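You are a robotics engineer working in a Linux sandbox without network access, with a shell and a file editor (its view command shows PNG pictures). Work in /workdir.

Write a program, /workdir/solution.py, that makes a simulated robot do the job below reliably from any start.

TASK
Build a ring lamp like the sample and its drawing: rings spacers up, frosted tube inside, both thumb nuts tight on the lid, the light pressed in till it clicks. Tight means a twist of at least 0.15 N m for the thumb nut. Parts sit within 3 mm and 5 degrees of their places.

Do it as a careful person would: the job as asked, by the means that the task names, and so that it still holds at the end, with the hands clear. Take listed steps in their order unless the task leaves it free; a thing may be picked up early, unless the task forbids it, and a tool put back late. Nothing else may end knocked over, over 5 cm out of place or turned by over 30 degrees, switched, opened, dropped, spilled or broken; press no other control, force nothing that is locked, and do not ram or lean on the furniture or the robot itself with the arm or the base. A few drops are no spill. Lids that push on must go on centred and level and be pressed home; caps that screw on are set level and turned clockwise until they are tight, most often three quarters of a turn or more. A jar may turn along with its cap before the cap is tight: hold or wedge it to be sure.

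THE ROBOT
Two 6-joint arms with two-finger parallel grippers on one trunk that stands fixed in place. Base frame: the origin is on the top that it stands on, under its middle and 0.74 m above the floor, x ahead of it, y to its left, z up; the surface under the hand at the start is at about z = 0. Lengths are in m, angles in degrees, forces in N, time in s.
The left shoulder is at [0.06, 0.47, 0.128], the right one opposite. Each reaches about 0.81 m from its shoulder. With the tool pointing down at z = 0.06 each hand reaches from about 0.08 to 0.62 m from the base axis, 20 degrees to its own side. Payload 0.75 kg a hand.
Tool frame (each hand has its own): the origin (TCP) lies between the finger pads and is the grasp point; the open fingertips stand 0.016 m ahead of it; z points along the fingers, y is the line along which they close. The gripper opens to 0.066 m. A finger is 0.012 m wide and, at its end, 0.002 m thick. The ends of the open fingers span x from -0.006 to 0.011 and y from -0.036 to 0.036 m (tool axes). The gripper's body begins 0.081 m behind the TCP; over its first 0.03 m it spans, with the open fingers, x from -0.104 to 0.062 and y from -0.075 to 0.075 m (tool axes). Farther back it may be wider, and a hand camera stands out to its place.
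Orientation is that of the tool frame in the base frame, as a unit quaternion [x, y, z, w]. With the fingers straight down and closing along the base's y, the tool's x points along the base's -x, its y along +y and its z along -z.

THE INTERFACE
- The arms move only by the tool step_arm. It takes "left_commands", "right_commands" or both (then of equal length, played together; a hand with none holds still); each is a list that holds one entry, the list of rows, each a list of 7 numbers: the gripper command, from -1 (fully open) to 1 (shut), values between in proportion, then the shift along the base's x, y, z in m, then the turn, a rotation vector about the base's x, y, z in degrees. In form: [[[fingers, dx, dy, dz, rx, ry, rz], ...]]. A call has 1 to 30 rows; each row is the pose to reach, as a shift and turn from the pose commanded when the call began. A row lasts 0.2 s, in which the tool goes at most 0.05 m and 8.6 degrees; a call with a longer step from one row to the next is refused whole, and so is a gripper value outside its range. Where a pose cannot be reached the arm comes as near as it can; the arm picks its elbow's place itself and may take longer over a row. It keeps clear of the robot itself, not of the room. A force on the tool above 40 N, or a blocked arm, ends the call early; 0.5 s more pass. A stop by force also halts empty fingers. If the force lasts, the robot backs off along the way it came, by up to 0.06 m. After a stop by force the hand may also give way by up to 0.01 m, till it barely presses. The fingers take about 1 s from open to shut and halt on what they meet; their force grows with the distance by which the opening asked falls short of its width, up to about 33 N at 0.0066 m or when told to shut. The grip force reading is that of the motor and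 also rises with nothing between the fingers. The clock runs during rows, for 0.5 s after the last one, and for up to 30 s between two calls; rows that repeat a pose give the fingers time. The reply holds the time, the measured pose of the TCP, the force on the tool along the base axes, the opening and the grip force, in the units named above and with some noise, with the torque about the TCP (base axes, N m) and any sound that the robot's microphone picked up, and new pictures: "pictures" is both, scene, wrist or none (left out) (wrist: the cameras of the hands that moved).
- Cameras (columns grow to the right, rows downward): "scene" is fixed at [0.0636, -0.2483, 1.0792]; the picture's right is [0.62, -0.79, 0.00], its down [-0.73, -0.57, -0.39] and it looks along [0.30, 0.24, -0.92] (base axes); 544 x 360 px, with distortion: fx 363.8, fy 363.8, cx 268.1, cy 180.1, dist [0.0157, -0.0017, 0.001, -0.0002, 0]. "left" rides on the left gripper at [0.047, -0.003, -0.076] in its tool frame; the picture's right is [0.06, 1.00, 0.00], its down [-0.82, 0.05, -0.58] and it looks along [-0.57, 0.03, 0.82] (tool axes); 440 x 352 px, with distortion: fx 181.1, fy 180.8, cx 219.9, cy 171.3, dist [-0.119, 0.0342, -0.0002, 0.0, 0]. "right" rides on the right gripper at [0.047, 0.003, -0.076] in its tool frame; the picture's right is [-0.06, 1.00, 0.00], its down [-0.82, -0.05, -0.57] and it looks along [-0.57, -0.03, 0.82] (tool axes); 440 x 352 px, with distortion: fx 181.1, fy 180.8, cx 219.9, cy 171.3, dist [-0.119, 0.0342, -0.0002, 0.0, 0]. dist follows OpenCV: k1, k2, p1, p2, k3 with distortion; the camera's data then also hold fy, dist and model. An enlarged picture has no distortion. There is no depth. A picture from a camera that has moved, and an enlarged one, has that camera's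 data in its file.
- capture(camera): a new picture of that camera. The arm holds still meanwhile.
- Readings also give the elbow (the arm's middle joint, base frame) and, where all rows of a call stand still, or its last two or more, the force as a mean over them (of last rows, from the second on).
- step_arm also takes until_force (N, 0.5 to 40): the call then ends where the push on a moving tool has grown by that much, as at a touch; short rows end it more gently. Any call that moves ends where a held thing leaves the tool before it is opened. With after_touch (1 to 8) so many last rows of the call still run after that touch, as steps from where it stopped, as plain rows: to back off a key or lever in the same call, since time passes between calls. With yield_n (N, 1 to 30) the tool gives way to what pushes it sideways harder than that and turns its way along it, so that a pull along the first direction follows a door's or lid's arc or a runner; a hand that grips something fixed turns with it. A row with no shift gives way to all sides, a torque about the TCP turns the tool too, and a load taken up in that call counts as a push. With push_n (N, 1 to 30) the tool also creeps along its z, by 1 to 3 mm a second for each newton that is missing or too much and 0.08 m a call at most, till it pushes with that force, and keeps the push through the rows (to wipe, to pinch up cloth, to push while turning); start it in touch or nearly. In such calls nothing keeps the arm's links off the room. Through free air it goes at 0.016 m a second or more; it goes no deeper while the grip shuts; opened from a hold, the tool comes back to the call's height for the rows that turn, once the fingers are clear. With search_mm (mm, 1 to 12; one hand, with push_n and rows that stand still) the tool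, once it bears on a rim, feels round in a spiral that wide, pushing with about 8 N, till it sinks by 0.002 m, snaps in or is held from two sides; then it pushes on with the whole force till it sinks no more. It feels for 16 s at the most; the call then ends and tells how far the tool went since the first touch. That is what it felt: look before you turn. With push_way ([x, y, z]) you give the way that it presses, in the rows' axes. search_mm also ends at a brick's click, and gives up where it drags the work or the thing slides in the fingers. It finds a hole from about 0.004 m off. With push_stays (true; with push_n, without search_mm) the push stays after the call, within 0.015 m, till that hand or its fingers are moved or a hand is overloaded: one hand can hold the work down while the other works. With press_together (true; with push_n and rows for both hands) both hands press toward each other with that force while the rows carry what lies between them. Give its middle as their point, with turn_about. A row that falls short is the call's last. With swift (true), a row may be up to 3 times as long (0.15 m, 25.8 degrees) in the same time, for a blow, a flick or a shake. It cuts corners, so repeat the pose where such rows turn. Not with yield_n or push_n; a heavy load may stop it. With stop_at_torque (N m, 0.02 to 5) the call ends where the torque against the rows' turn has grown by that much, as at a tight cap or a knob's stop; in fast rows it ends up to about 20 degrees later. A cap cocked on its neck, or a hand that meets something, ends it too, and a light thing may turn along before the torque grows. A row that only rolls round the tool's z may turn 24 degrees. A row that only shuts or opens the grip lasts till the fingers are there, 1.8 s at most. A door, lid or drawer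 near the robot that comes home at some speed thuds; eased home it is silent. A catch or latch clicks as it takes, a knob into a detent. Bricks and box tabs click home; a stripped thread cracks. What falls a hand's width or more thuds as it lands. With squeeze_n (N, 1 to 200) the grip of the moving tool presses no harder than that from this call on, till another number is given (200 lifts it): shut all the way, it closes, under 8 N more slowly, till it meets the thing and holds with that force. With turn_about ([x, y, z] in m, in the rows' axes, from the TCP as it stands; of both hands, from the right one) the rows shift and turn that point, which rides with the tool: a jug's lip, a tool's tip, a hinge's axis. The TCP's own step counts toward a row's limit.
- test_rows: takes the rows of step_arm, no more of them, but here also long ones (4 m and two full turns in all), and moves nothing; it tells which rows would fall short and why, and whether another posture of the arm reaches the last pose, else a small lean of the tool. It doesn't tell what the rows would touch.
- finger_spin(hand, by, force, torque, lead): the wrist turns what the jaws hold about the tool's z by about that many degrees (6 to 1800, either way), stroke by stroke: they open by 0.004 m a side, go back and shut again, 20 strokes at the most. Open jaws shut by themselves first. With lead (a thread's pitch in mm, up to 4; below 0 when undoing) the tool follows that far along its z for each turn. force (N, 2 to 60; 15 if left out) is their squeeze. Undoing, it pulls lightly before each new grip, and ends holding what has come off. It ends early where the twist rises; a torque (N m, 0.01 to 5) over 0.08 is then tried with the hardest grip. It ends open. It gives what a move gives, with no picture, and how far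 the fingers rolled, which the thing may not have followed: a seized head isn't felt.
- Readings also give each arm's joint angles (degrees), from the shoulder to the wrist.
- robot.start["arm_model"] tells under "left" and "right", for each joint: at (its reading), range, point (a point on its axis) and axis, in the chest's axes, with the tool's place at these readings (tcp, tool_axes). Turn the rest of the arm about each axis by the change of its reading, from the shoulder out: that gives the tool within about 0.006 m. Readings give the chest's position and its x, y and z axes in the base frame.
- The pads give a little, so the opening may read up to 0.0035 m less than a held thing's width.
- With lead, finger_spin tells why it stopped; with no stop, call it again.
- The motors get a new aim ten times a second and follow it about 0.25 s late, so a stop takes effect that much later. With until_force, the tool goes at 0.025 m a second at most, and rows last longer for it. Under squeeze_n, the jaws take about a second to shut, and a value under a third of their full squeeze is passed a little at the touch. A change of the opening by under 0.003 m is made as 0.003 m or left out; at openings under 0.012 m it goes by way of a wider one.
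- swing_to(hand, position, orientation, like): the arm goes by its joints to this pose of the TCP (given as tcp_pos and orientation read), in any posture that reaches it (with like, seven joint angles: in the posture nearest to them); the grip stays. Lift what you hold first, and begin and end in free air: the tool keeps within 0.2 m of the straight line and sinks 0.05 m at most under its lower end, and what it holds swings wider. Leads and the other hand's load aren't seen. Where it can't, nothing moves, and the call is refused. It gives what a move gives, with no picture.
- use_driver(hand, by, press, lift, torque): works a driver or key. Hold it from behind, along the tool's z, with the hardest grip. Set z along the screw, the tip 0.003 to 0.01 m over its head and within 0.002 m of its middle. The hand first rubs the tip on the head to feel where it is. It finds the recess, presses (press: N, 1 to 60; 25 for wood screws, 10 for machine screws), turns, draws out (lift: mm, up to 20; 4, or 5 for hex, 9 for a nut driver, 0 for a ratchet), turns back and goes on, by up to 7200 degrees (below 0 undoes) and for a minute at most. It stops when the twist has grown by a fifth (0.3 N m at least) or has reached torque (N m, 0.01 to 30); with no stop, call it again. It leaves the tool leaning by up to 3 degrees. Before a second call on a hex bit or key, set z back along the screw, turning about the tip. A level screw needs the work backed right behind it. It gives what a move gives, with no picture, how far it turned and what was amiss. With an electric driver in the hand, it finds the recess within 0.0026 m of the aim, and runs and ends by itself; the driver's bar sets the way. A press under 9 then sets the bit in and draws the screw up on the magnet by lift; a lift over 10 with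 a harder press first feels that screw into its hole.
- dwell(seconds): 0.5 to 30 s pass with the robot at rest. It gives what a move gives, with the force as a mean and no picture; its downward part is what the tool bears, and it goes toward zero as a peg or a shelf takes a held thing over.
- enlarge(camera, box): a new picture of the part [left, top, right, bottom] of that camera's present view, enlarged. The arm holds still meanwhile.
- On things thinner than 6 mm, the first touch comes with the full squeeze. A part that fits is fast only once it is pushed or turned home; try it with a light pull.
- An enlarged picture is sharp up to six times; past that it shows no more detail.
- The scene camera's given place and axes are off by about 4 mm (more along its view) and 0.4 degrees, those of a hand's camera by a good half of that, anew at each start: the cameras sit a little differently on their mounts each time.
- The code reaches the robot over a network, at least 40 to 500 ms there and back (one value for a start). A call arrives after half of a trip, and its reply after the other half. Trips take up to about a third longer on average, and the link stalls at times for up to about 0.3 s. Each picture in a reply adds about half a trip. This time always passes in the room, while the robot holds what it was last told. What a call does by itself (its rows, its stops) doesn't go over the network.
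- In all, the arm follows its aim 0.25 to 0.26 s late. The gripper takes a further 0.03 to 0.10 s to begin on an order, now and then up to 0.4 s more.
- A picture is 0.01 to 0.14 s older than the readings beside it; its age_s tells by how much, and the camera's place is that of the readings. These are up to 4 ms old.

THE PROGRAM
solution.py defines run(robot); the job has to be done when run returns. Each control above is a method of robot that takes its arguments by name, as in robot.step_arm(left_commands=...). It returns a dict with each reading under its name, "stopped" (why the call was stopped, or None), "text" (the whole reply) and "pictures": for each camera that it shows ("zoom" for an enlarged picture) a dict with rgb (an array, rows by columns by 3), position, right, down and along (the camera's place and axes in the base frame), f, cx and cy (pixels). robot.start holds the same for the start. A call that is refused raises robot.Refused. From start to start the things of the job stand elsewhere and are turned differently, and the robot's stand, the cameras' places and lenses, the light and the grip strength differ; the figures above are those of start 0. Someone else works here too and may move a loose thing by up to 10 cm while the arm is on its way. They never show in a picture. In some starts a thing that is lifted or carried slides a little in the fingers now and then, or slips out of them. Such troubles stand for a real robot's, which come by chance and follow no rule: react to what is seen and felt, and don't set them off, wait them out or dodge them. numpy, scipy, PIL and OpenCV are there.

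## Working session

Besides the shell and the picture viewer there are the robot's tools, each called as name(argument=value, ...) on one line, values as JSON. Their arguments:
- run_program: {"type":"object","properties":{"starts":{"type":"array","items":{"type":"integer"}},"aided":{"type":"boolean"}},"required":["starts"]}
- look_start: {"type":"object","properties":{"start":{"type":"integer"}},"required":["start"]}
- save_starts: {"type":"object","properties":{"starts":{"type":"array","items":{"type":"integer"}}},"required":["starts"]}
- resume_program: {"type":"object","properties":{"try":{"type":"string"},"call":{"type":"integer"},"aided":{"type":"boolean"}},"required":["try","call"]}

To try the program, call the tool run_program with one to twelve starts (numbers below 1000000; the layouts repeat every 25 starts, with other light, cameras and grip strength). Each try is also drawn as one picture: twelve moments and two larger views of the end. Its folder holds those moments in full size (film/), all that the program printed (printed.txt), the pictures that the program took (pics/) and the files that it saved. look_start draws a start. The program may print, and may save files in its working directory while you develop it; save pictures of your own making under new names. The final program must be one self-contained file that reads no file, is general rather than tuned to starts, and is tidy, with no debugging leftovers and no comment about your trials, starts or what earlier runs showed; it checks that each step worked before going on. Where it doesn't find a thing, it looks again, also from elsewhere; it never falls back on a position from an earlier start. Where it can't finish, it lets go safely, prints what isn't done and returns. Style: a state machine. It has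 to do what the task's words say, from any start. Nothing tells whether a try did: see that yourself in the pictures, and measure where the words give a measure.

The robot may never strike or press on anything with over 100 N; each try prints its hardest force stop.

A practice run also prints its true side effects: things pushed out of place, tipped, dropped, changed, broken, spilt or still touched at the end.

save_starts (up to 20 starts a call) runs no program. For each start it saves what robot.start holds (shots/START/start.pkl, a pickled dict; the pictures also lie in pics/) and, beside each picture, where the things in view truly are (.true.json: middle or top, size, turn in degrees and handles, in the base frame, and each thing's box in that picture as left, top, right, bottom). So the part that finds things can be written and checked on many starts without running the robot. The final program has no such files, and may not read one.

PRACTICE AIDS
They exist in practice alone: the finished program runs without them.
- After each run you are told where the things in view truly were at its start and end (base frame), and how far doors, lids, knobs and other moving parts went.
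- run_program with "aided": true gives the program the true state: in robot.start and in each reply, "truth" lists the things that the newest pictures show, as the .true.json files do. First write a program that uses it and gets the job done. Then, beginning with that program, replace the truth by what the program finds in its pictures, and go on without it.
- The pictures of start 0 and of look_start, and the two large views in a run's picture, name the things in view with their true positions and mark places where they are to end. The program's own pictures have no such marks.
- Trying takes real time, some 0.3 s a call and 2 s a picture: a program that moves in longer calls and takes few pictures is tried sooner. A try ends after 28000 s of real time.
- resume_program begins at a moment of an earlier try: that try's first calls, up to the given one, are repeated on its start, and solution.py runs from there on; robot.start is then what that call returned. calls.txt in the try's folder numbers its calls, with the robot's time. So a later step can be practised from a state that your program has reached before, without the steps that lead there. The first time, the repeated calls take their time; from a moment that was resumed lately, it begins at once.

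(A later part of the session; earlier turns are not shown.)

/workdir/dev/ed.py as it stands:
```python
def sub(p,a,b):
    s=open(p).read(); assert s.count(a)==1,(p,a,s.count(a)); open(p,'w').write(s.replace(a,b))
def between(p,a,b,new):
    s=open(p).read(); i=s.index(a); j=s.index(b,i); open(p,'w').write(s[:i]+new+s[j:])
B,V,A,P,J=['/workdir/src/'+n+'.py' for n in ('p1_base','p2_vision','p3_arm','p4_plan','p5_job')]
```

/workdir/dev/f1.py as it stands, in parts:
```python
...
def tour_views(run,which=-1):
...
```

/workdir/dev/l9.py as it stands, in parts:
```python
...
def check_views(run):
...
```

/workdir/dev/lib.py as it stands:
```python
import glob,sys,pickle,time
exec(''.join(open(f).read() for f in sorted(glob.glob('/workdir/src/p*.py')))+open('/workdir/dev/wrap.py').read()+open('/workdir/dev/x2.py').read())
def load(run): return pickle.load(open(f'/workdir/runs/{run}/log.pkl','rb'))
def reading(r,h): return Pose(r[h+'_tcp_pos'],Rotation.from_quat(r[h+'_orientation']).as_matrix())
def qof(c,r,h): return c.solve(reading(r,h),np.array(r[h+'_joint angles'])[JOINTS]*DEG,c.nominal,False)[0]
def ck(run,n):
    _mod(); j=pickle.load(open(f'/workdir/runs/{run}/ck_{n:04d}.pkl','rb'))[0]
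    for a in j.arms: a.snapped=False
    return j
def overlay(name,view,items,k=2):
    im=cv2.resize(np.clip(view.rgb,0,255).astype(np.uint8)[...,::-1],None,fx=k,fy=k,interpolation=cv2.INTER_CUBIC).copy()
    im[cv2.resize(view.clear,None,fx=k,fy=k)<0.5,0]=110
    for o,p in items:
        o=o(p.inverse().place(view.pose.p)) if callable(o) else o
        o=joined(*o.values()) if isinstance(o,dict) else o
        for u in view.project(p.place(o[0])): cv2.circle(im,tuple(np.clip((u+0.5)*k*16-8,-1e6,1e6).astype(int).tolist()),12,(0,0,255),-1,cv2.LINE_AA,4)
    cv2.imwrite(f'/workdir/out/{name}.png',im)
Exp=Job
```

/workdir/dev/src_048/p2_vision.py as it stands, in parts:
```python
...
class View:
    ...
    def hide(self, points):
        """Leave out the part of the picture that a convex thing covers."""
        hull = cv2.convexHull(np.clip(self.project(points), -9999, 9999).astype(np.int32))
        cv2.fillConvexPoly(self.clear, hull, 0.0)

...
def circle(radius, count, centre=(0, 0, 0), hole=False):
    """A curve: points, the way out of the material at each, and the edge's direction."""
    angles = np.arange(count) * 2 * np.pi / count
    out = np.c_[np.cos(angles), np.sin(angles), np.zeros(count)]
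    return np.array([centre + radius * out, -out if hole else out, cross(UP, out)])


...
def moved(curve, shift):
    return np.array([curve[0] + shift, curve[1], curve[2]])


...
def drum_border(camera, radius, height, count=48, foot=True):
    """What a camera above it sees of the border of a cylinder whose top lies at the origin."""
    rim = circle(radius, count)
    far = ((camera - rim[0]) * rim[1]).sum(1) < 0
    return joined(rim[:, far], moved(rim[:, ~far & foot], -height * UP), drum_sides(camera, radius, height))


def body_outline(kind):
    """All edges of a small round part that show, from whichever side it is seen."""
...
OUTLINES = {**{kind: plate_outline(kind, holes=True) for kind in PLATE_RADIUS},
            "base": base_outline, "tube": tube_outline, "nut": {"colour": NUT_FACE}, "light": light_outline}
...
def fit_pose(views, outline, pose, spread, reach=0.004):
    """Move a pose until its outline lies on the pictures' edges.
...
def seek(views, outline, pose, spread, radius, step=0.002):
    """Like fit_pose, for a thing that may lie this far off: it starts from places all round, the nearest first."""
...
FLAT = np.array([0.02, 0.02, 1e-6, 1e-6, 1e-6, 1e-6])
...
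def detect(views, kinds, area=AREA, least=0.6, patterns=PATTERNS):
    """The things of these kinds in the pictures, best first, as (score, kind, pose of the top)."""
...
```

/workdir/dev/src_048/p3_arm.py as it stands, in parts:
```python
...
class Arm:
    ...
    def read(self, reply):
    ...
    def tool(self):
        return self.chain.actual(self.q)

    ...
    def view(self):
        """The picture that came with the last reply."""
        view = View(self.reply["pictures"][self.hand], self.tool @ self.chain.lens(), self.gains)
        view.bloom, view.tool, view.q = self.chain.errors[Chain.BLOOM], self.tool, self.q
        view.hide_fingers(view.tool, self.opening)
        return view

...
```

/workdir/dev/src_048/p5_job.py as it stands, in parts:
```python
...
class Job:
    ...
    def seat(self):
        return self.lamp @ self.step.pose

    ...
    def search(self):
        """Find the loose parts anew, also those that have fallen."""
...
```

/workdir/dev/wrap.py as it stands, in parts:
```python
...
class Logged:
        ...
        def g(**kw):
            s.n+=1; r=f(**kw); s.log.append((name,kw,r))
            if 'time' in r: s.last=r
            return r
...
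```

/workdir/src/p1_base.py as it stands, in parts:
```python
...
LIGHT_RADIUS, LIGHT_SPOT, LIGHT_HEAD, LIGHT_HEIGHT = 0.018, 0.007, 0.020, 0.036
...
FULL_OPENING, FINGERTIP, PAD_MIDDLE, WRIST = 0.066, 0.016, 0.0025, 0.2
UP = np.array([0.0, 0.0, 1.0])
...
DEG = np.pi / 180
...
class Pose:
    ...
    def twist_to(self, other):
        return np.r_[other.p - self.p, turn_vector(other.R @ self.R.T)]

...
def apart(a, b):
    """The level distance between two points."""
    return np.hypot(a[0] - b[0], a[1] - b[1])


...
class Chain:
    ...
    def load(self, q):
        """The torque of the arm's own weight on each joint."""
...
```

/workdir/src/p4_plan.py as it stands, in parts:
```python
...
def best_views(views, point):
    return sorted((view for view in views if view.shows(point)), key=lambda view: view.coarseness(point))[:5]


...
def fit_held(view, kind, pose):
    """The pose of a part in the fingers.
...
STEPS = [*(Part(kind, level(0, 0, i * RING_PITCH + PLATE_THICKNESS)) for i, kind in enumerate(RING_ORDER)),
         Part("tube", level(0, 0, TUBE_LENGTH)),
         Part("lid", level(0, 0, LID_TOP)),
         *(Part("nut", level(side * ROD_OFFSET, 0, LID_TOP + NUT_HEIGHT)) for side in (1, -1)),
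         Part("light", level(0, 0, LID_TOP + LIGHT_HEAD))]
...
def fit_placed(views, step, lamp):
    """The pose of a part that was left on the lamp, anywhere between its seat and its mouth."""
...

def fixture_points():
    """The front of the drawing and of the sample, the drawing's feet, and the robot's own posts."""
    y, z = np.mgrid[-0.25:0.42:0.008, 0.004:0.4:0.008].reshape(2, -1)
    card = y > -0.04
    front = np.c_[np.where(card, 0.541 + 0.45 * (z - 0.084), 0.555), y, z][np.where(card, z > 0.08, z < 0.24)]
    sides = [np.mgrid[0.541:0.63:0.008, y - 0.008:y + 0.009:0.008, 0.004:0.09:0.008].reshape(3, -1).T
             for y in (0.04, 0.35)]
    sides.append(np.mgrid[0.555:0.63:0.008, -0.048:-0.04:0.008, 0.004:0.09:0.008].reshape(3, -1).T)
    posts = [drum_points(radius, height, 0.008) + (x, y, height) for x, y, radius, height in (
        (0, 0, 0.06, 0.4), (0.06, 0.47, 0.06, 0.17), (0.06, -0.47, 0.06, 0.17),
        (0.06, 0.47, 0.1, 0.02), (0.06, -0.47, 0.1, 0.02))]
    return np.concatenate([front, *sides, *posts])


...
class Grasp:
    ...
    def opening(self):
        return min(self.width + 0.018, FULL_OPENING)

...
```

```bash
cd /workdir; cat > /tmp/e.py <<'EOF'
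exec(open('/workdir/dev/ed.py').read())
between(P,'def fixture_points(','    posts = ','''def fixture_points():
    """The front of the drawing and of the sample, the drawing's feet, and the robot's own posts."""
    y, z = np.mgrid[-0.25:0.42:0.008, 0.006:0.4:0.008].reshape(2, -1)
    card = y > -0.04
    front = np.c_[np.where(card, 0.542 + 0.45 * (z - 0.086), 0.555), y, z][np.where(card, z > 0.08, z < 0.24)]
    sides = [np.mgrid[0.542:0.63:0.005, y:y + 0.001, 0.006:0.09:0.005].reshape(3, -1).T
             for y in (-0.05, 0.036, 0.044, 0.346, 0.354)]
''')
sub(P,'''        return min(self.width + 0.018, FULL_OPENING)''','''        """Those that lean far are for tight places."""
        return min(self.width + (0.018 if self.tool.tilt < 48 * DEG else 0.011), FULL_OPENING)''')
EOF
python /tmp/e.py; cat > /tmp/v3.py <<'EOF'
import sys; sys.argv=['x']; exec(open('/workdir/dev/f1.py').read())
def note(*a): pass
def lo2(camera):
    head = moved(drum_border(camera + 0.001 * UP, LIGHT_RADIUS, LIGHT_HEAD - 0.001), -0.001 * UP)
    return {"colour": head, "dark": circle(LIGHT_SPOT, 32, hole=True)}
OS={'dark':light_outline,'col':lo2,'body':body_outline('light')}
for run,w in [('048_start34',1),('048_start34',2),('048_start34',4),('048_start34',0),('048_start35',0),('048_start36',0),('048_start37',0),('048_start40',0),('046_start26',0),('046_start31',0)]:
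    j,views,truth=tour_views(run,w)
    for v in views if j.done else (): v.hide(j.lamp_points)
    for score,kind,pose in detect(views,{'light'},least=0.42):
        near=best_views(views,pose.p)
        if not near: continue
        out=[]
        for k,o in OS.items():
            f=seek(near,o,pose,FLAT,0.008); out.append(f'{k} {(f.pose.p[:2]*1e3).round(1)} {f.share:.2f} {f.count}')
        print(run,w,round(score,2),' | '.join(out),flush=True)
EOF
(OMP_NUM_THREADS=1 timeout 500 python dev/mc.py light 048_start34 > /tmp/a.txt & OMP_NUM_THREADS=1 timeout 500 python /tmp/v3.py > /tmp/b.txt; wait); cat /tmp/a.txt /tmp/b.txt
```

```text
048_start34 light [0.48 0.05 0.04]
           -0.08     -0.06     -0.04     -0.02      0.00      0.02      0.04      0.06      0.08      0.10      0.12
  0.51     #     r20 /  3s r20 /  3s r25 /  4s r30 /  4s l25 /  4s l15 /  3s l20 /  2s l15 /  2s l15 /  3s     #    
  0.53 r30 /  2s r30 /  2s r30 /  2s   --   2s r35b/  3s r35b/  3s     #     l30b/  4s l30b/  4s l25 /  2s     #    
  0.55     #         #         #       --   2s   --   2s     #         #         #     l50b/  3s l35b/  3s l35b/  3s
  0.57     #         #         #       --   1s   --   1s     #         #         #       --   1s l55b/  2s l50b/  3s
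  0.59     #         #         #       --   1s   --   1s     #         #         #       --   1s   --   1s   --   1s
048_start34 1 0.65 dark [ 689.5 -524.3] 0.16 25 | col [ 689.4 -520.8] 0.19 30 | body [ 696.9 -522. ] 0.16 32
048_start34 1 0.63 dark [545.1 -66.7] 0.19 70 | col [546.  -63.8] 0.23 86 | body [547.5 -64. ] 0.23 104
048_start34 1 0.6 dark [560.   82.7] 0.36 123 | col [548.1  80.5] 0.23 83 | body [559.6  82.8] 0.39 162
048_start34 1 0.59 dark [ 545.8 -225.7] 0.22 98 | col [ 539.3 -219.8] 0.28 128 | body [ 546.  -220.2] 0.28 158
048_start34 1 0.55 dark [617.7  12.7] 0.18 44 | col [617.4  12.7] 0.20 47 | body [604.3  11.6] 0.20 52
048_start34 1 0.55 dark [ 349.5 -453.9] 0.10 45 | col [ 350.7 -460.2] 0.15 66 | body [ 362.4 -456.6] 0.16 78
048_start34 1 0.54 dark [143.7 416. ] 0.08 29 | col [145.4 417.1] 0.11 42 | body [144.2 415.7] 0.13 54
048_start34 1 0.52 dark [ 350.2 -412.4] 0.11 51 | col [ 350.2 -412.4] 0.15 69 | body [ 351.4 -417.2] 0.17 83
048_start34 1 0.52 dark [  73.9 -362. ] 0.07 32 | col [  69.6 -356.2] 0.12 53 | body [  75.5 -354.5] 0.14 79
048_start34 1 0.51 dark [41.8 -6.8] 0.12 52 | col [38.7 -2.2] 0.25 103 | body [42.2 -5.1] 0.22 106
048_start34 1 0.51 dark [592.7 239.2] 0.08 31 | col [593.4 238.8] 0.09 35 | body [592.9 238.9] 0.07 33
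048_start34 1 0.5 dark [ 219.8 -580.9] 0.15 57 | col [ 220.5 -580.3] 0.17 64 | body [ 216. -584.] 0.15 66
048_start34 1 0.5 dark [592.5 273.9] 0.09 35 | col [593.1 274.2] 0.10 38 | body [594. 273.] 0.06 31
048_start34 1 0.49 dark [ 466.7 -578.5] 0.12 23 | col [ 462.3 -577.9] 0.15 28 | body [ 462.1 -578. ] 0.14 29
048_start34 1 0.49 dark [ 387.4 -453.6] 0.10 48 | col [ 393.3 -458.1] 0.15 69 | body [ 387.9 -453. ] 0.16 80
048_start34 1 0.48 dark [ 492.1 -584.2] 0.15 24 | col [ 496.1 -578.7] 0.17 26 | body [ 493.8 -577. ] 0.15 29
048_start34 1 0.48 dark [ 143.8 -583.5] 0.16 50 | col [ 143.1 -583.2] 0.22 70 | body [ 143.3 -582.8] 0.18 70
048_start34 1 0.47 dark [ 295.6 -583.7] 0.11 49 | col [ 295.3 -583.9] 0.15 67 | body [ 299.5 -583.6] 0.16 86
048_start34 1 0.47 dark [ 316.  -583.7] 0.11 50 | col [ 320.7 -582.8] 0.17 76 | body [ 313.2 -579.7] 0.17 89
048_start34 1 0.47 dark [  99.2 -360.6] 0.08 33 | col [ 102.2 -351.3] 0.12 53 | body [ 101.5 -354.9] 0.12 64
048_start34 1 0.46 dark [ 699.  -247.7] 0.15 39 | col [ 697.6 -245.5] 0.26 65 | body [ 696.8 -245.4] 0.26 82
048_start34 1 0.46 dark [ 387.1 -578.1] 0.09 39 | col [ 393.6 -574.1] 0.13 52 | body [ 381.2 -575.9] 0.13 66
048_start34 1 0.46 dark [ 356.5 -578.2] 0.09 39 | col [ 367.1 -573.4] 0.13 57 | body [ 362.2 -578.5] 0.15 76
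048_start34 1 0.46 dark [ 120.4 -386.5] 0.09 30 | col [ 118.2 -385.9] 0.14 45 | body [ 122.4 -384.9] 0.12 47
048_start34 2 0.61 dark [ 546.6 -226.4] 0.21 83 | col [ 554.4 -230.2] 0.31 121 | body [ 553.8 -230.4] 0.30 142
048_start34 2 0.6 dark [549.7  79.4] 0.21 88 | col [549.4  78.6] 0.26 112 | body [549.7  78.8] 0.33 170
048_start34 2 0.57 dark [ 688.2 -546.8] 0.15 25 | col [ 689.2 -540.2] 0.17 32 | body [ 687.6 -552.5] 0.21 44
048_start34 2 0.57 dark [555.8 -68. ] 0.19 84 | col [555.3 -68.3] 0.23 104 | body [554.9 -69.1] 0.24 132
048_start34 2 0.56 dark [ 151.  -422.9] 0.07 25 | col [ 150.6 -420.4] 0.09 33 | body [ 160.3 -417.4] 0.09 39
048_start34 2 0.56 dark [ 503.7 -582.2] 0.12 19 | col [ 508.4 -582.1] 0.18 26 | body [ 510.  -592.5] 0.18 32
048_start34 2 0.55 dark [  70.7 -366.7] 0.11 52 | col [  69.8 -357.8] 0.16 69 | body [  71.3 -358. ] 0.17 94
048_start34 2 0.55 dark [ 642.7 -594.5] 0.25 12 | col [ 641.6 -594.5] 0.29 14 | body [ 645.  -595.5] 0.25 15
048_start34 2 0.51 dark [584.7 254.6] 0.06 25 | col [584.2 262.1] 0.12 48 | body [584.1 260.9] 0.09 44
048_start34 2 0.5 dark [ 160.6 -587.5] 0.15 53 | col [ 160.2 -587.5] 0.18 64 | body [ 160.9 -587.8] 0.16 65
048_start34 2 0.5 dark [ 233.  -586.5] 0.15 54 | col [ 238.4 -584.6] 0.18 67 | body [ 227.5 -587.2] 0.19 78
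048_start34 2 0.49 dark [ 546.3 -101.5] 0.18 69 | col [546.2 -99.8] 0.23 87 | body [546.8 -98.3] 0.30 130
048_start34 2 0.48 dark [ 540.5 -152. ] 0.17 73 | col [ 546.  -149.1] 0.23 93 | body [ 545.6 -149.8] 0.22 113
048_start34 2 0.48 dark [ 322.7 -587.3] 0.14 63 | col [ 323.5 -587. ] 0.19 86 | body [ 321.7 -586.5] 0.20 102
048_start34 2 0.48 dark [ 204.5 -587.4] 0.18 66 | col [ 204.8 -587.5] 0.19 71 | body [ 211.7 -587.5] 0.18 74
048_start34 2 0.48 dark [ 356.4 -581.3] 0.13 51 | col [ 357.6 -583.6] 0.16 65 | body [ 357.4 -583.5] 0.18 78
048_start34 2 0.47 dark [37.9 -1.3] 0.12 49 | col [37.6 -1.1] 0.22 86 | body [37.5 -3.1] 0.20 93
048_start34 2 0.46 dark [ 538.7 -171.4] 0.15 63 | col [ 546.3 -172.3] 0.24 96 | body [ 546.4 -173. ] 0.29 140
048_start34 2 0.43 dark [ 395.8 -587.9] 0.10 41 | col [ 387.3 -588.3] 0.13 53 | body [ 387.9 -587.9] 0.14 68
048_start34 4 0.65 dark [ 685.2 -530.7] 0.12 21 | col [ 683.6 -522.3] 0.19 35 | body [ 685.4 -533.6] 0.17 37
048_start34 4 0.62 dark [554.2 -66.5] 0.19 75 | col [554.4 -67.4] 0.25 98 | body [545.5 -74.7] 0.29 136
048_start34 4 0.6 dark [ 545.  -225.8] 0.21 97 | col [ 554.9 -230.3] 0.28 128 | body [ 547.2 -220.7] 0.30 167
048_start34 4 0.59 dark [548.6  81.4] 0.24 85 | col [553.   83.9] 0.33 119 | body [558.6  82.8] 0.41 187
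048_start34 4 0.59 dark [39.7  8. ] 0.13 47 | col [37.1 -1.7] 0.24 89 | body [37.  -2.3] 0.22 94
048_start34 4 0.56 dark [ 486.7 -580.3] 0.14 22 | col [ 486.7 -580.3] 0.15 23 | body [ 490.6 -591.7] 0.15 27
048_start34 4 0.54 dark [  72.1 -369.1] 0.08 35 | col [  72.1 -368.4] 0.12 54 | body [  72.7 -354.3] 0.15 82
048_start34 4 0.53 dark [ 640.6 -592. ] 0.27 13 | col [ 640.8 -592.1] 0.33 16 | body [ 644.6 -593.7] 0.31 19
048_start34 4 0.51 dark [594.4 248. ] 0.07 24 | col [593.  246.9] 0.13 46 | body [594.6 247.9] 0.09 38
048_start34 4 0.5 dark [115.8 387.4] 0.11 35 | col [115.2 387. ] 0.16 51 | body [121.1 387.4] 0.16 62
048_start34 4 0.5 dark [594.2 276. ] 0.10 26 | col [594.  265.9] 0.15 38 | body [594.1 259.5] 0.12 36
048_start34 4 0.49 dark [ 228.7 -582.3] 0.14 52 | col [ 220.4 -584.5] 0.16 59 | body [ 229.7 -585.4] 0.16 65
048_start34 4 0.49 dark [ 457.3 -587.8] 0.13 24 | col [ 456.4 -580.6] 0.16 30 | body [ 458.1 -587.9] 0.18 38
048_start34 4 0.49 dark [ 538.  -152.1] 0.25 116 | col [ 537.1 -149.4] 0.29 134 | body [ 538.  -151.5] 0.26 143
048_start34 4 0.48 dark [ 143.6 -585.7] 0.16 54 | col [ 143.2 -585.7] 0.18 61 | body [ 143.4 -585.8] 0.16 67
048_start34 4 0.48 dark [ 306.  -585.2] 0.09 42 | col [ 302.1 -575.2] 0.12 57 | body [ 308.  -584.8] 0.17 87
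048_start34 4 0.47 dark [ 543.  -103.5] 0.21 72 | col [ 544.5 -103.5] 0.28 98 | body [ 543.1 -100.8] 0.26 113
048_start34 4 0.47 dark [ 197.  -585.5] 0.15 56 | col [ 201.5 -585.5] 0.21 76 | body [ 204.6 -585.8] 0.20 83
048_start34 4 0.47 dark [ 535.8 -175.8] 0.21 95 | col [ 545.5 -177.4] 0.26 120 | body [ 544.9 -177.1] 0.33 181
048_start34 4 0.47 dark [ 339.6 -579.7] 0.10 43 | col [ 345.4 -577.7] 0.14 57 | body [ 346.  -585.7] 0.15 71
048_start34 4 0.46 dark [ 696.2 -247.2] 0.14 29 | col [ 696.1 -247.3] 0.20 41 | body [ 696.2 -247.9] 0.20 56
048_start34 4 0.44 dark [ 384.6 -586.5] 0.10 36 | col [ 384.7 -586.3] 0.12 45 | body [ 385.6 -586.1] 0.13 57
048_start34 4 0.43 dark [ 147.  -416.4] 0.09 34 | col [ 147.1 -416.1] 0.13 48 | body [ 147.8 -415.4] 0.13 54
048_start34 0 0.89 dark [476.5  48. ] 0.89 393 | col [476.5  48. ] 0.89 394 | body [476.4  48.1] 0.77 396
048_start34 0 0.65 dark [ 688.3 -514.1] 0.20 30 | col [ 687.7 -513.3] 0.23 35 | body [ 688.5 -514. ] 0.18 34
048_start34 0 0.62 dark [546.1 -67.3] 0.20 78 | col [554.6 -66.9] 0.25 97 | body [546.5 -75.1] 0.32 151
048_start34 0 0.61 dark [ 329.4 -452.7] 0.11 45 | col [ 329.1 -453. ] 0.15 62 | body [ 329.1 -453. ] 0.18 78
048_start34 0 0.59 dark [ 547.  -225.9] 0.23 107 | col [ 555.5 -229.1] 0.29 134 | body [ 554.1 -229.8] 0.27 151
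048_start34 0 0.55 dark [ 383.1 -447.4] 0.11 49 | col [ 385.1 -447.1] 0.16 73 | body [ 375.4 -444.7] 0.18 84
048_start34 0 0.54 dark [  75.2 -368.6] 0.08 31 | col [  73.2 -368.1] 0.14 50 | body [  77.6 -355.7] 0.15 68
048_start34 0 0.53 dark [613.3  14.7] 0.17 39 | col [614.9  15.5] 0.19 45 | body [615.7  15.3] 0.15 44
048_start34 0 0.5 dark [ 224.1 -585.2] 0.14 53 | col [ 224.4 -585. ] 0.18 67 | body [ 224.9 -585. ] 0.16 67
048_start34 0 0.49 dark [ 493.7 -579.5] 0.14 26 | col [ 491.2 -585.7] 0.16 30 | body [ 490.  -586.8] 0.15 31
048_start34 0 0.49 dark [ 153.6 -584.8] 0.17 48 | col [ 149.7 -584.4] 0.21 57 | body [ 150.7 -583.1] 0.16 52
048_start34 0 0.48 dark [ 319.  -581.5] 0.11 49 | col [ 315.3 -584.1] 0.14 66 | body [ 314.1 -584.4] 0.16 83
048_start34 0 0.48 dark [ 348.4 -412.7] 0.11 48 | col [ 354.4 -412.5] 0.13 57 | body [ 356.3 -411.7] 0.14 64
048_start34 0 0.48 dark [ 345.7 -584.5] 0.11 50 | col [ 348.4 -576.5] 0.14 66 | body [ 347.3 -584.4] 0.16 83
048_start34 0 0.47 dark [589.7 242.7] 0.05 19 | col [589.6 246.2] 0.08 28 | body [589.7 252.5] 0.06 27
048_start34 0 0.47 dark [ 201.2 -585. ] 0.16 58 | col [ 202.8 -585. ] 0.18 65 | body [ 201.6 -585.3] 0.17 72
048_start34 0 0.47 dark [37.8 -0.3] 0.13 48 | col [37.7 -0.2] 0.23 85 | body [36.9  0.6] 0.21 92
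048_start34 0 0.46 dark [ 389.6 -579.9] 0.09 41 | col [ 390.4 -579.2] 0.14 63 | body [ 401.5 -579.9] 0.15 79
048_start34 0 0.46 dark [ 510.  -579.5] 0.13 23 | col [ 510.4 -585.5] 0.16 27 | body [ 515.  -585.9] 0.18 37
048_start34 0 0.46 dark [588.  270.5] 0.09 37 | col [590.6 274.9] 0.11 48 | body [590.8 269.4] 0.08 40
048_start34 0 0.46 dark [572.5 189.6] 0.08 32 | col [573.3 196. ] 0.09 38 | body [573.2 196.1] 0.10 50
048_start34 0 0.45 dark [ 422.5 -586. ] 0.12 33 | col [ 426.2 -586.2] 0.15 41 | body [ 422.1 -584.1] 0.14 44
048_start34 0 0.44 dark [ 695.8 -250.3] 0.17 45 | col [ 695.7 -250.2] 0.27 70 | body [ 694.9 -250.8] 0.22 74
048_start35 0 0.89 dark [451.2 -59.7] 0.88 381 | col [451.2 -59.7] 0.87 377 | body [451.3 -59.6] 0.77 377
048_start35 0 0.6 dark [549.7 -65.7] 0.19 71 | col [545.4 -63.9] 0.25 94 | body [544.8 -63.9] 0.24 110
048_start35 0 0.6 dark [ 543.7 -224.6] 0.22 98 | col [ 539.9 -221.5] 0.25 112 | body [ 544.  -223.2] 0.27 145
048_start35 0 0.58 dark [  77.9 -368.8] 0.10 36 | col [  75.  -356.4] 0.14 57 | body [  79.4 -353.1] 0.15 76
048_start35 0 0.55 dark [ 371.6 -474.1] 0.11 46 | col [ 371.5 -473.8] 0.16 68 | body [ 371.9 -473.9] 0.17 76
048_start35 0 0.53 dark [ 379.9 -432.3] 0.10 44 | col [ 380.2 -432.1] 0.12 55 | body [ 389.5 -427.3] 0.14 69
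048_start35 0 0.53 dark [589.6 232.1] 0.07 27 | col [589.4 244. ] 0.08 32 | body [590.1 238.7] 0.06 28
048_start35 0 0.52 dark [588.9 268.3] 0.07 19 | col [589.4 277.1] 0.11 28 | body [589.  268.8] 0.06 22
048_start35 0 0.5 dark [ 493.7 -578.5] 0.12 23 | col [ 482.1 -586. ] 0.17 32 | body [ 482.  -585.5] 0.15 32
048_start35 0 0.5 dark [ 232.3 -579.1] 0.14 50 | col [ 225.1 -584.8] 0.16 58 | body [ 235.1 -584.2] 0.16 68
048_start35 0 0.5 dark [ 152.5 -585. ] 0.17 39 | col [ 152.7 -584.5] 0.19 45 | body [ 152.1 -583.5] 0.17 46
048_start35 0 0.48 dark [ 447.7 -577.8] 0.14 25 | col [ 447.5 -577.8] 0.16 30 | body [ 451.8 -584.4] 0.15 31
048_start35 0 0.47 dark [ 534.4 -106.3] 0.16 72 | col [ 542. -100.] 0.20 87 | body [543.3 -99.4] 0.26 136
048_start35 0 0.47 dark [ 307.5 -584.5] 0.12 54 | col [ 305.3 -584.9] 0.15 69 | body [ 310.1 -584.2] 0.15 80
048_start35 0 0.47 dark [ 418.3 -479.1] 0.08 32 | col [ 414.6 -476.8] 0.15 59 | body [ 411.5 -471.2] 0.15 68
048_start35 0 0.47 dark [ 335.8 -584.5] 0.10 42 | col [ 341.8 -580.6] 0.14 63 | body [ 337.6 -584.4] 0.15 72
048_start35 0 0.47 dark [ 536.  -130.6] 0.16 73 | col [ 542.9 -127.9] 0.26 110 | body [ 544.2 -125.3] 0.27 140
048_start35 0 0.47 dark [ 360.5 -578.8] 0.11 48 | col [ 364.3 -580.1] 0.15 67 | body [ 360.6 -584.6] 0.14 72
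048_start35 0 0.46 dark [ 278.  -581.2] 0.12 46 | col [ 289.9 -582.3] 0.17 64 | body [ 276.6 -583.6] 0.16 67
048_start35 0 0.46 dark [ 414.8 -585.5] 0.10 27 | col [ 419.8 -585.5] 0.16 43 | body [ 420.2 -590.3] 0.16 49
048_start35 0 0.46 dark [ 692.1 -249. ] 0.18 67 | col [ 692.3 -249.6] 0.23 86 | body [ 697.  -260.4] 0.22 99
048_start35 0 0.45 dark [ 356.1 -470.3] 0.09 40 | col [ 354.  -468.3] 0.12 56 | body [ 354.2 -464.9] 0.16 74
048_start35 0 0.44 dark [ 536.3 -169.1] 0.16 68 | col [ 544.5 -175.9] 0.24 100 | body [ 543.9 -175.9] 0.27 138
048_start35 0 0.44 dark [138.3 615.3] 0.10 25 | col [137.6 615.7] 0.11 29 | body [126.  622.1] 0.15 48
048_start35 0 0.43 dark [ 509.6 -579. ] 0.17 26 | col [ 501.6 -585.7] 0.19 34 | body [ 506.6 -585.3] 0.20 41
048_start36 0 0.84 dark [483.8  34.6] 0.93 398 | col [483.8  34.6] 0.93 400 | body [483.7  34.6] 0.78 391
048_start36 0 0.59 dark [ 543.8 -222.9] 0.23 104 | col [ 550.4 -217.5] 0.27 121 | body [ 546.5 -218.1] 0.28 155
048_start36 0 0.59 dark [551.  -63.9] 0.18 75 | col [548.9 -61.7] 0.22 90 | body [543.1 -71.5] 0.23 118
048_start36 0 0.58 dark [ 250.6 -478.8] 0.11 52 | col [ 251.  -480.4] 0.21 96 | body [ 251.4 -479.2] 0.20 104
048_start36 0 0.58 dark [ 687.9 -540.1] 0.16 29 | col [ 687.6 -538.5] 0.21 37 | body [ 699.2 -543.4] 0.19 41
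048_start36 0 0.56 dark [ 254.6 -450.6] 0.09 39 | col [ 263.9 -451.6] 0.16 68 | body [ 264.  -453.6] 0.17 80
048_start36 0 0.55 dark [ 502.9 -577.1] 0.13 20 | col [ 507.2 -576.5] 0.17 25 | body [ 505.7 -584.3] 0.18 34
048_start36 0 0.55 dark [ 654.2 -588.3] 0.29 14 | col [ 654.9 -587.8] 0.32 16 | body [ 650.2 -581.4] 0.24 17
048_start36 0 0.54 dark [ 273.3 -495.7] 0.09 36 | col [ 274.3 -495.6] 0.17 70 | body [ 273.5 -501.3] 0.17 74
048_start36 0 0.54 dark [  76.7 -367.7] 0.08 28 | col [  77.5 -358.3] 0.16 57 | body [  80.5 -354.8] 0.18 76
048_start36 0 0.53 dark [584.7 253.3] 0.05 20 | col [583.3 250.5] 0.05 23 | body [584.  252.5] 0.05 25
048_start36 0 0.5 dark [638.9 622.3] 0.12 15 | col [637.2 621.5] 0.17 23 | body [626.  625.1] 0.19 26
048_start36 0 0.5 dark [ 229.1 -579.4] 0.17 61 | col [ 228.6 -581.5] 0.19 69 | body [ 227.1 -583. ] 0.22 93
048_start36 0 0.49 dark [ 150.3 -583.3] 0.14 44 | col [ 151.  -583.3] 0.19 62 | body [ 153.3 -583.5] 0.18 71
048_start36 0 0.48 dark [617.1  -6.9] 0.21 38 | col [615.7 -12. ] 0.21 38 | body [620.  -26.7] 0.18 38
048_start36 0 0.48 dark [ 313.1 -582.4] 0.13 61 | col [ 316.4 -578.8] 0.17 77 | body [ 311.5 -583.1] 0.18 97
048_start36 0 0.47 dark [ 374.1 -578.3] 0.13 51 | col [ 374.1 -578.4] 0.17 67 | body [ 373.3 -578.4] 0.18 78
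048_start36 0 0.46 dark [ 273.6 -579.6] 0.14 57 | col [ 289.6 -579.2] 0.15 68 | body [ 286.5 -580. ] 0.17 86
048_start36 0 0.46 dark [613.9 621.2] 0.09 9 | col [610.3 621.4] 0.16 17 | body [615.  622.4] 0.14 19
048_start36 0 0.45 dark [ 95.5 368.3] 0.06 24 | col [ 91.9 364.8] 0.09 41 | body [ 85.  355.2] 0.12 66
048_start36 0 0.44 dark [ 110.8 -360.2] 0.07 34 | col [ 110.9 -360.5] 0.12 55 | body [ 103.8 -353.6] 0.16 89
048_start36 0 0.43 dark [ 413.1 -584. ] 0.10 42 | col [ 398.  -584.8] 0.13 56 | body [ 409.5 -582.8] 0.15 73
048_start36 0 0.42 dark [ 696.  -249.8] 0.16 39 | col [ 697.2 -251. ] 0.30 72 | body [ 695.7 -250.7] 0.30 94
048_start36 0 0.42 dark [680.2 610.2] 0.12 19 | col [678.9 611.4] 0.21 33 | body [684.5 613.6] 0.20 41
048_start37 0 0.89 dark [493.6 -60.1] 0.88 372 | col [493.6 -60.1] 0.88 375 | body [493.5 -60.1] 0.75 370
048_start37 0 0.59 dark [558.3 -78.9] 0.19 77 | col [557.8 -79.9] 0.22 93 | body [549. -87.] 0.34 166
048_start37 0 0.59 dark [ 544.3 -236.7] 0.21 97 | col [ 554.6 -241.7] 0.29 128 | body [ 546.  -234.9] 0.28 155
048_start37 0 0.57 dark [ 36.3 -21.2] 0.20 81 | col [ 37.2 -22.5] 0.25 104 | body [ 38.2 -21.8] 0.21 111
048_start37 0 0.57 dark [39.3 16.7] 0.14 56 | col [45.4  6.3] 0.21 86 | body [38.7 15.2] 0.22 107
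048_start37 0 0.56 dark [ 681.8 -557.1] 0.13 19 | col [ 681.5 -555. ] 0.23 34 | body [ 681.1 -552.8] 0.19 38
048_start37 0 0.54 dark [  73.7 -359.3] 0.11 41 | col [  78.5 -360.2] 0.16 58 | body [  76.9 -357.8] 0.17 74
048_start37 0 0.53 dark [ 385.3 -478.8] 0.09 41 | col [ 384.3 -479. ] 0.15 71 | body [ 389.6 -478.3] 0.17 83
048_start37 0 0.52 dark [ 490.4 -589.3] 0.13 31 | col [ 488.1 -589.4] 0.14 35 | body [ 485.1 -589.3] 0.13 39
048_start37 0 0.51 dark [ 617.6 -603.5] 0.25 13 | col [ 613.4 -604.1] 0.29 14 | body [ 615.6 -587.5] 0.17 17
048_start37 0 0.49 dark [ 221.5 -586.7] 0.14 52 | col [ 216.9 -588.8] 0.19 69 | body [ 216.6 -588.9] 0.21 87
048_start37 0 0.49 dark [ 146.7 -587.3] 0.17 45 | col [ 143.7 -587.2] 0.20 52 | body [ 144.5 -587.7] 0.21 64
048_start37 0 0.48 dark [ 396.  -438.9] 0.08 37 | col [ 394.5 -440.3] 0.14 63 | body [ 395.1 -438.8] 0.15 77
048_start37 0 0.48 dark [ 470.8 -589.7] 0.10 36 | col [ 463.2 -588.2] 0.12 46 | body [ 461.1 -587.5] 0.13 55
048_start37 0 0.47 dark [ 306.6 -590.8] 0.12 55 | col [ 307.4 -590.4] 0.17 79 | body [ 306.9 -589.8] 0.18 93
048_start37 0 0.47 dark [ 338.9 -587.9] 0.11 47 | col [ 339.5 -587.6] 0.15 65 | body [ 339.3 -587.4] 0.14 74
048_start37 0 0.47 dark [ 545.5 -116.7] 0.18 78 | col [ 544.8 -117.4] 0.21 93 | body [ 548.7 -112.8] 0.25 126
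048_start37 0 0.45 dark [ 427.8 -593.2] 0.10 39 | col [ 428.2 -593.3] 0.12 50 | body [ 426.7 -587.5] 0.13 67
048_start37 0 0.45 dark [ 285.  -587.2] 0.12 55 | col [ 282.3 -588.8] 0.16 71 | body [ 281.6 -590. ] 0.18 90
048_start37 0 0.44 dark [ 437.  -486.9] 0.09 43 | col [ 437.  -486.9] 0.16 70 | body [ 429.7 -478.8] 0.17 87
048_start37 0 0.44 dark [ 699.6 -268.2] 0.23 21 | col [ 699.1 -267.6] 0.27 25 | body [ 692.5 -255.3] 0.31 35
048_start37 0 0.43 dark [622.7 -21.4] 0.19 35 | col [622. -29.] 0.16 30 | body [608.7 -21.3] 0.20 46
048_start37 0 0.43 dark [ 400.3 -582.2] 0.09 41 | col [ 390.6 -594.5] 0.13 53 | body [ 403.9 -592.7] 0.16 79
048_start37 0 0.43 dark [ 109.1 -364.9] 0.07 33 | col [ 108.1 -364.4] 0.10 48 | body [ 112.4 -360.8] 0.11 61
048_start40 0 0.72 dark [507.   52.4] 0.79 339 | col [507.   52.4] 0.86 371 | body [507.   52.4] 0.75 376
048_start40 0 0.59 dark [556.  -74.4] 0.22 94 | col [555.8 -75. ] 0.27 116 | body [547.3 -83.5] 0.29 151
048_start40 0 0.57 dark [ 36.  -13.7] 0.13 53 | col [43.6 -6.8] 0.19 78 | body [ 35.5 -14.5] 0.20 102
048_start40 0 0.54 dark [  86.  -362.1] 0.09 43 | col [  73.2 -358.4] 0.16 71 | body [  76.7 -358.1] 0.17 91
048_start40 0 0.53 dark [591.  269.1] 0.04 16 | col [591.3 270.5] 0.05 20 | body [585.3 263.3] 0.03 17
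048_start40 0 0.53 dark [ 624.5 -598.5] 0.23 12 | col [ 616.9 -598.7] 0.34 15 | body [ 614.1 -587. ] 0.20 15
048_start40 0 0.52 dark [ 496.  -585.8] 0.15 21 | col [ 495.3 -585.6] 0.16 23 | body [ 490.  -579.2] 0.16 29
048_start40 0 0.51 dark [ 539.3 -217.8] 0.21 93 | col [ 540.  -226.4] 0.27 122 | body [ 544.4 -215.3] 0.27 146
048_start40 0 0.51 dark [ 389.7 -453.2] 0.10 46 | col [ 386.7 -454.9] 0.17 78 | body [ 385.1 -448.9] 0.16 81
048_start40 0 0.5 dark [ 365.3 -454. ] 0.10 46 | col [ 370.9 -453.6] 0.16 73 | body [ 368.5 -442.8] 0.21 100
048_start40 0 0.49 dark [ 148.5 -587.8] 0.19 45 | col [ 149.1 -587.9] 0.23 55 | body [ 149.4 -585.4] 0.19 55
048_start40 0 0.48 dark [ 456.7 -588.7] 0.12 22 | col [ 451.1 -584.8] 0.15 28 | body [ 454.8 -596. ] 0.15 31
048_start40 0 0.48 dark [ 217.2 -588.1] 0.15 54 | col [ 217.4 -588.2] 0.18 65 | body [ 220.3 -588.3] 0.17 74
048_start40 0 0.47 dark [ 312.4 -589. ] 0.11 52 | col [ 312.8 -588.6] 0.16 73 | body [ 307.9 -588. ] 0.18 93
048_start40 0 0.46 dark [ 683.5 -256.3] 0.15 29 | col [ 685.8 -256. ] 0.20 40 | body [ 697.4 -259.7] 0.23 64
048_start40 0 0.46 dark [ 339.6 -589.2] 0.11 48 | col [ 338.1 -589.3] 0.14 63 | body [ 337.3 -589.1] 0.14 72
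048_start40 0 0.46 dark [ 375.3 -416.6] 0.14 65 | col [ 376.  -416.9] 0.17 78 | body [ 375.9 -417.2] 0.18 89
048_start40 0 0.44 dark [ 430.2 -456.9] 0.09 41 | col [ 432.3 -455.2] 0.16 72 | body [ 435.3 -454.2] 0.16 80
048_start40 0 0.43 dark [596.3  87.7] 0.04 16 | col [596.   93.2] 0.06 23 | body [570.3  86.4] 0.05 29
048_start40 0 0.42 dark [ 107.3 -363.4] 0.06 25 | col [ 103.9 -359.3] 0.10 46 | body [ 110.9 -364. ] 0.12 66
048_start40 0 0.42 dark [ 645.1 -598.1] 0.21 14 | col [ 652.3 -599.2] 0.24 17 | body [ 651.1 -591.4] 0.19 19
046_start26 0 0.9 dark [448.3  71.3] 0.88 390 | col [448.2  71.2] 0.87 387 | body [448.3  71.2] 0.74 364
046_start26 0 0.6 dark [ 591.9 -468.9] 0.14 38 | col [ 582.3 -466.2] 0.22 61 | body [ 590.8 -469.8] 0.21 71
046_start26 0 0.6 dark [ 587.7 -443.8] 0.17 62 | col [ 590.8 -443.9] 0.17 60 | body [ 595.3 -437. ] 0.17 80
046_start26 0 0.59 dark [ 38.5 -10.9] 0.13 62 | col [36.4 -9.7] 0.21 98 | body [ 37.  -15.4] 0.20 109
046_start26 0 0.59 dark [550.1 -64.6] 0.16 60 | col [556.1 -64. ] 0.18 72 | body [553.8 -64.3] 0.20 87
046_start26 0 0.58 dark [37.7 15.7] 0.15 71 | col [36.8 17.5] 0.22 102 | body [36.9 11.2] 0.18 101
046_start26 0 0.56 dark [ 549.8 -223.4] 0.23 104 | col [ 541.6 -217.1] 0.27 123 | body [ 549.2 -218.8] 0.27 152
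046_start26 0 0.55 dark [ 544.3 -427.9] 0.10 46 | col [ 546.1 -428.7] 0.16 75 | body [ 547.3 -416.6] 0.12 65
046_start26 0 0.54 dark [ 539.  -485.5] 0.07 27 | col [ 535.8 -485. ] 0.12 46 | body [ 541.4 -486.7] 0.11 48
046_start26 0 0.53 dark [ 519.4 -577.6] 0.14 22 | col [ 510.  -577.3] 0.13 22 | body [ 518.5 -584.6] 0.16 31
046_start26 0 0.53 dark [  84.3 -357.3] 0.09 40 | col [  78.7 -356.2] 0.17 76 | body [  87.4 -351.5] 0.15 81
046_start26 0 0.53 dark [ 657.8 -586.5] 0.29 15 | col [ 659.3 -586.7] 0.24 12 | body [ 653.1 -583.1] 0.18 12
046_start26 0 0.51 dark [ 693.2 -552.8] 0.18 27 | col [ 692.5 -547.4] 0.24 38 | body [ 694.1 -549.1] 0.17 35
046_start26 0 0.49 dark [ 567.9 -460.8] 0.11 37 | col [ 568.  -461.6] 0.15 51 | body [ 566.7 -469.8] 0.16 61
046_start26 0 0.49 dark [ 226.8 -584.4] 0.14 50 | col [ 226.6 -584.3] 0.18 65 | body [ 230.9 -583.3] 0.16 68
046_start26 0 0.48 dark [ 156.7 -584.5] 0.17 47 | col [ 161.5 -584.8] 0.19 53 | body [ 156.6 -584.3] 0.16 53
046_start26 0 0.48 dark [ 496.  -584.1] 0.14 25 | col [ 493.6 -584. ] 0.13 24 | body [ 482.  -584.6] 0.13 27
046_start26 0 0.46 dark [ 327.3 -583. ] 0.10 47 | col [ 330.7 -583.2] 0.15 67 | body [ 330.7 -583.7] 0.16 82
046_start26 0 0.46 dark [ 209.6 -584.3] 0.15 56 | col [ 209.1 -584.2] 0.18 65 | body [ 213.9 -583.9] 0.17 72
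046_start26 0 0.45 dark [ 417.2 -578.1] 0.11 30 | col [ 423.4 -584.1] 0.13 35 | body [ 422.9 -579. ] 0.13 41
046_start26 0 0.44 dark [ 393.1 -584.3] 0.09 39 | col [ 400.5 -579.1] 0.12 46 | body [ 400.5 -589. ] 0.14 65
046_start26 0 0.44 dark [ 490.2 -425.1] 0.06 27 | col [ 485.7 -428.5] 0.13 58 | body [ 486.5 -428.3] 0.13 65
046_start31 0 0.88 dark [503.9  44.5] 0.83 318 | col [503.9  44.5] 0.83 316 | body [504.   44.5] 0.69 311
046_start31 0 0.68 dark [ 505.3 -483.1] 0.13 55 | col [ 501.9 -479.2] 0.18 81 | body [ 509.  -471.6] 0.17 92
046_start31 0 0.61 dark [ 688.8 -538. ] 0.12 21 | col [ 689.4 -538.5] 0.16 28 | body [ 690.4 -544.3] 0.14 30
046_start31 0 0.61 dark [ 38.1 -19.6] 0.11 35 | col [ 44.1 -10.4] 0.23 74 | body [ 44.  -11.3] 0.19 77
046_start31 0 0.6 dark [42.6  0.9] 0.14 56 | col [38.2  7. ] 0.21 87 | body [36.3 12.3] 0.18 93
046_start31 0 0.59 dark [556.9 -72.9] 0.22 90 | col [558.6 -73.6] 0.25 99 | body [549.3 -80.5] 0.25 127
046_start31 0 0.59 dark [ 546.7 -232.2] 0.24 111 | col [ 552.7 -232.9] 0.26 119 | body [ 548.3 -230.4] 0.29 161
046_start31 0 0.55 dark [  87.  -363.9] 0.08 22 | col [  78.2 -360.8] 0.13 35 | body [  78.6 -358.5] 0.17 56
046_start31 0 0.54 dark [ 470.  -435.8] 0.08 34 | col [ 469.8 -426.3] 0.12 47 | body [ 456.1 -439.4] 0.12 62
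046_start31 0 0.53 dark [ 499.  -591.5] 0.14 44 | col [ 503.9 -585.7] 0.16 47 | body [ 501.1 -579.8] 0.14 55
046_start31 0 0.51 dark [ 650.4 -598.7] 0.24 12 | col [ 651.3 -598.8] 0.27 13 | body [ 646.5 -610.6] 0.48 13
046_start31 0 0.49 dark [ 150.  -588.4] 0.16 38 | col [ 151.  -588.3] 0.20 49 | body [ 151.4 -588.4] 0.19 57
046_start31 0 0.49 dark [ 429.1 -475.4] 0.10 44 | col [ 429.5 -475.3] 0.15 68 | body [ 430.2 -475. ] 0.13 64
046_start31 0 0.48 dark [ 229.3 -588.4] 0.14 53 | col [ 219.2 -589.4] 0.19 69 | body [ 229.1 -589.1] 0.17 70
046_start31 0 0.48 dark [ 101.9 -372.5] 0.10 44 | col [ 102.8 -371.7] 0.15 68 | body [ 114.  -362.6] 0.14 79
046_start31 0 0.47 dark [ 311.1 -589.8] 0.10 45 | col [ 310.9 -589.7] 0.14 65 | body [ 310.7 -589.6] 0.17 89
046_start31 0 0.47 dark [595.8 159. ] 0.04 16 | col [595.2 159.3] 0.07 26 | body [571.4 156.2] 0.06 33
046_start31 0 0.47 dark [ 542.9 -158.2] 0.17 73 | col [ 540.6 -157.9] 0.19 84 | body [ 539.8 -157.7] 0.20 110
046_start31 0 0.46 dark [ 345.  -589.9] 0.10 48 | col [ 347.9 -590. ] 0.14 62 | body [ 345.9 -589.4] 0.16 86
046_start31 0 0.46 dark [ 548.8 -116.8] 0.17 75 | col [ 549.3 -115.9] 0.23 102 | body [ 548.8 -108.3] 0.27 140
046_start31 0 0.44 dark [596.2 245.4] 0.07 25 | col [596.7 244. ] 0.11 39 | body [595.9 245.9] 0.08 33
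046_start31 0 0.43 dark [618.3 -40.1] 0.18 34 | col [618.4 -39.2] 0.23 42 | body [618.8 -28.1] 0.18 42
046_start31 0 0.43 dark [ 427.4 -591.2] 0.08 35 | col [ 423.1 -594.5] 0.12 52 | body [ 430.2 -590.1] 0.13 67
```

```bash
cd /workdir; cat > /tmp/v3.py <<'EOF'
import sys; sys.argv=['x']; exec(open('/workdir/dev/f1.py').read())
def note(*a): pass
def lo2(camera):
    head = moved(drum_border(camera + 0.001 * UP, LIGHT_RADIUS, LIGHT_HEAD - 0.001), -0.001 * UP)
    return {"colour": head, "dark": circle(LIGHT_SPOT, 32, hole=True)}
OS={'dark':light_outline,'col':lo2,'body':body_outline('light')}
for run,w in [('048_start34',1),('048_start34',2),('048_start34',3),('048_start34',4)]:
    j,views,truth=tour_views(run,w)
    for v in views if j.done else (): v.hide(j.lamp_points)
    for score,kind,pose in detect(views,{'light'},least=0.42):
        near=best_views(views,pose.p)
        if not near or apart(pose.p,(0.56,0.08))>0.03: continue
        out=[]
        for k,o in OS.items():
            f=seek(near,o,pose,FLAT,0.018); out.append(f'{k} {(f.pose.p[:2]*1e3).round(1)} {f.share:.2f} {f.count}')
        print(run,w,round(score,2),pose.p,' | '.join(out),flush=True)
        print('    ',[[round(fit_pose([v],o,f.pose,FLAT).share,2) for o in OS.values()] for v in near])
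EOF
python /tmp/v3.py
```

```text
048_start34 1 0.6 [0.55 0.09 0.04] dark [562.2  81.9] 0.52 169 | col [562.1  82. ] 0.60 194 | body [562.2  81.9] 0.55 224
     [[np.float64(0.33), np.float64(0.69), np.float64(0.64)], [np.float64(0.56), np.float64(0.64), np.float64(0.54)], [np.float64(0.68), np.float64(0.68), np.float64(0.42)], [np.float64(0.45), np.float64(0.51), np.float64(0.49)], [np.float64(0.54), np.float64(0.52), np.float64(0.5)]]
048_start34 2 0.6 [0.55 0.08 0.04] dark [562.2  82.2] 0.53 207 | col [562.2  82.1] 0.65 254 | body [562.2  82.2] 0.52 251
     [[np.float64(0.46), np.float64(0.59), np.float64(0.5)], [np.float64(0.49), np.float64(0.7), np.float64(0.55)], [np.float64(0.68), np.float64(0.72), np.float64(0.49)], [np.float64(0.5), np.float64(0.54), np.float64(0.48)], [np.float64(0.66), np.float64(0.7), np.float64(0.55)]]
048_start34 3 0.61 [0.55 0.08 0.04] dark [562.   81.9] 0.51 181 | col [561.9  81.8] 0.59 209 | body [561.8  81.6] 0.50 212
     [[np.float64(0.36), np.float64(0.57), np.float64(0.41)], [np.float64(0.64), np.float64(0.7), np.float64(0.53)], [np.float64(0.48), np.float64(0.54), np.float64(0.51)], [0.0, np.float64(0.44), np.float64(0.43)], [np.float64(0.52), np.float64(0.53), np.float64(0.51)]]
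048_start34 4 0.59 [0.55 0.09 0.04] dark [562.4  81.8] 0.47 154 | col [562.1  81.6] 0.70 231 | body [562.3  81.4] 0.57 239
     [[np.float64(0.27), np.float64(0.62), np.float64(0.36)], [np.float64(0.46), np.float64(0.76), np.float64(0.63)], [np.float64(0.46), np.float64(0.62), np.float64(0.6)], [np.float64(0.72), np.float64(0.74), np.float64(0.41)], [np.float64(0.45), np.float64(0.68), np.float64(0.53)]]
```

```bash
cd /workdir; cat > /tmp/v4.py <<'EOF'
import sys; sys.argv=['x']; exec(open('/workdir/dev/l9.py').read())
def lo2(camera):
    head = moved(drum_border(camera + 0.001 * UP, LIGHT_RADIUS, LIGHT_HEAD - 0.001), -0.001 * UP)
    return {"colour": head, "dark": circle(LIGHT_SPOT, 32, hole=True)}
for run in sorted(os.path.basename(d) for d in glob.glob('runs/04[68]_*')):
    txt=open(f'runs/{run}/notes.txt').read(); m=re.search(r'\[(\d+)\] t=\d+ step 12 bring',txt)
    if not m: continue
    L=load(run); j=ck(run,int(m[1])); a=j.plan.arm
    n=next(n for n in range(int(m[1])+1,len(L)) if a.hand in L[n][2].get('pictures',{})); a.read(L[n][2]); v=a.view(); out=[]
    cv=[c for c in check_views(run) if c[1]==12 and c[2]=='check'][-1]
    for o in (light_outline,lo2):
        OUTLINES['light']=o; f=fit_held(v,'light',v.tool@j.held); g=fit_placed(cv[4],STEPS[12],cv[3].lamp)
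        out.append(f'{((v.tool@j.held).twist_to(f.pose)[:3]*1e3).round(1)} {f.share:.2f}; {(cv[3].seat.twist_to(g.pose)[:3]*1e3).round(1)} {g.share:.2f}')
    print(run,' | '.join(out))
EOF
python /tmp/v4.py
```

```text
046_start25 [-0.  -0.1 -3.3] 0.63; [ 0.3 -0.2 -0.5] 0.86 | [ 0.1 -0.1 -3.2] 0.67; [ 0.3 -0.2 -0.6] 0.91
046_start26 [ 0.1 -0.5 -5.5] 0.69; [-0.  -0.8 -1.3] 0.80 | [ 0.1 -0.5 -5.4] 0.77; [-0.  -0.8 -1.2] 0.87
046_start27 [ 0.3  0.1 -4.3] 0.67; [-0.3 -0.6 -1.6] 0.89 | [ 0.3  0.1 -4.2] 0.84; [-0.3 -0.6 -1.5] 0.88
046_start28 [ 0.   0.1 -0.1] 0.68; [ 0.1 -0.8 -1.2] 0.87 | [ 0.3 -0.4  2.4] 0.69; [ 0.1 -0.8 -1.1] 0.91
046_start30 [ 0.  -0.  -2.2] 0.65; [ 0.6  0.6 -1.4] 0.78 | [ 0.  -0.  -2.2] 0.72; [ 0.6  0.6 -1.5] 0.79
046_start31 [-0.3  0.6 -1.1] 0.53; [ 0.2 -0.6 -1.2] 0.83 | [ 0.   0.3 -0.7] 0.63; [ 0.2 -0.6 -1.1] 0.90
046_start32 [0.2 0.3 1. ] 0.79; [ 0.6  0.9 -1.1] 0.85 | [0.1 0.3 0.8] 0.78; [ 0.5  0.9 -1.1] 0.82
048_start33 [ 0.2  0.3 -4.3] 0.92; [-0.1  0.9 -1.1] 0.84 | [ 0.2  0.3 -4.3] 0.90; [-0.2  0.9 -1.1] 0.80
048_start35 [0.1 0.1 0.9] 0.87; [-0.   0.6 -1.5] 0.86 | [0.1 0.1 0.9] 0.85; [-0.1  0.6 -1.4] 0.85
048_start36 [ 0.1 -0.1  0.8] 0.70; [ 0.3 -0.6 -1.1] 0.83 | [ 0.4 -0.6  2.1] 0.69; [ 0.3 -0.6 -1. ] 0.85
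048_start37 [ 0.1 -0.1  0.7] 0.84; [-0.4  0.  -1.5] 0.83 | [ 0.1 -0.1  0.8] 0.88; [-0.4 -0.  -1.5] 0.87
048_start38 [ 0.1 -0.7 -0.1] 0.50; [ 0.2 -0.6 -1. ] 0.78 | [ 0.1 -0.7 -0. ] 0.53; [ 0.1 -0.5 -0.7] 0.85
048_start39 [-0.2 -0.1  0.6] 0.85; [ 0.1  0.8 -1.5] 0.83 | [-0.2 -0.1  0.6] 0.86; [ 0.1  0.8 -1.4] 0.85
048_start40 [-0.1 -0.1  0.8] 0.88; [ 0.2 -1.  -1.4] 0.86 | [-0.1 -0.1  0.8] 0.88; [ 0.2 -1.  -1.3] 0.92
```

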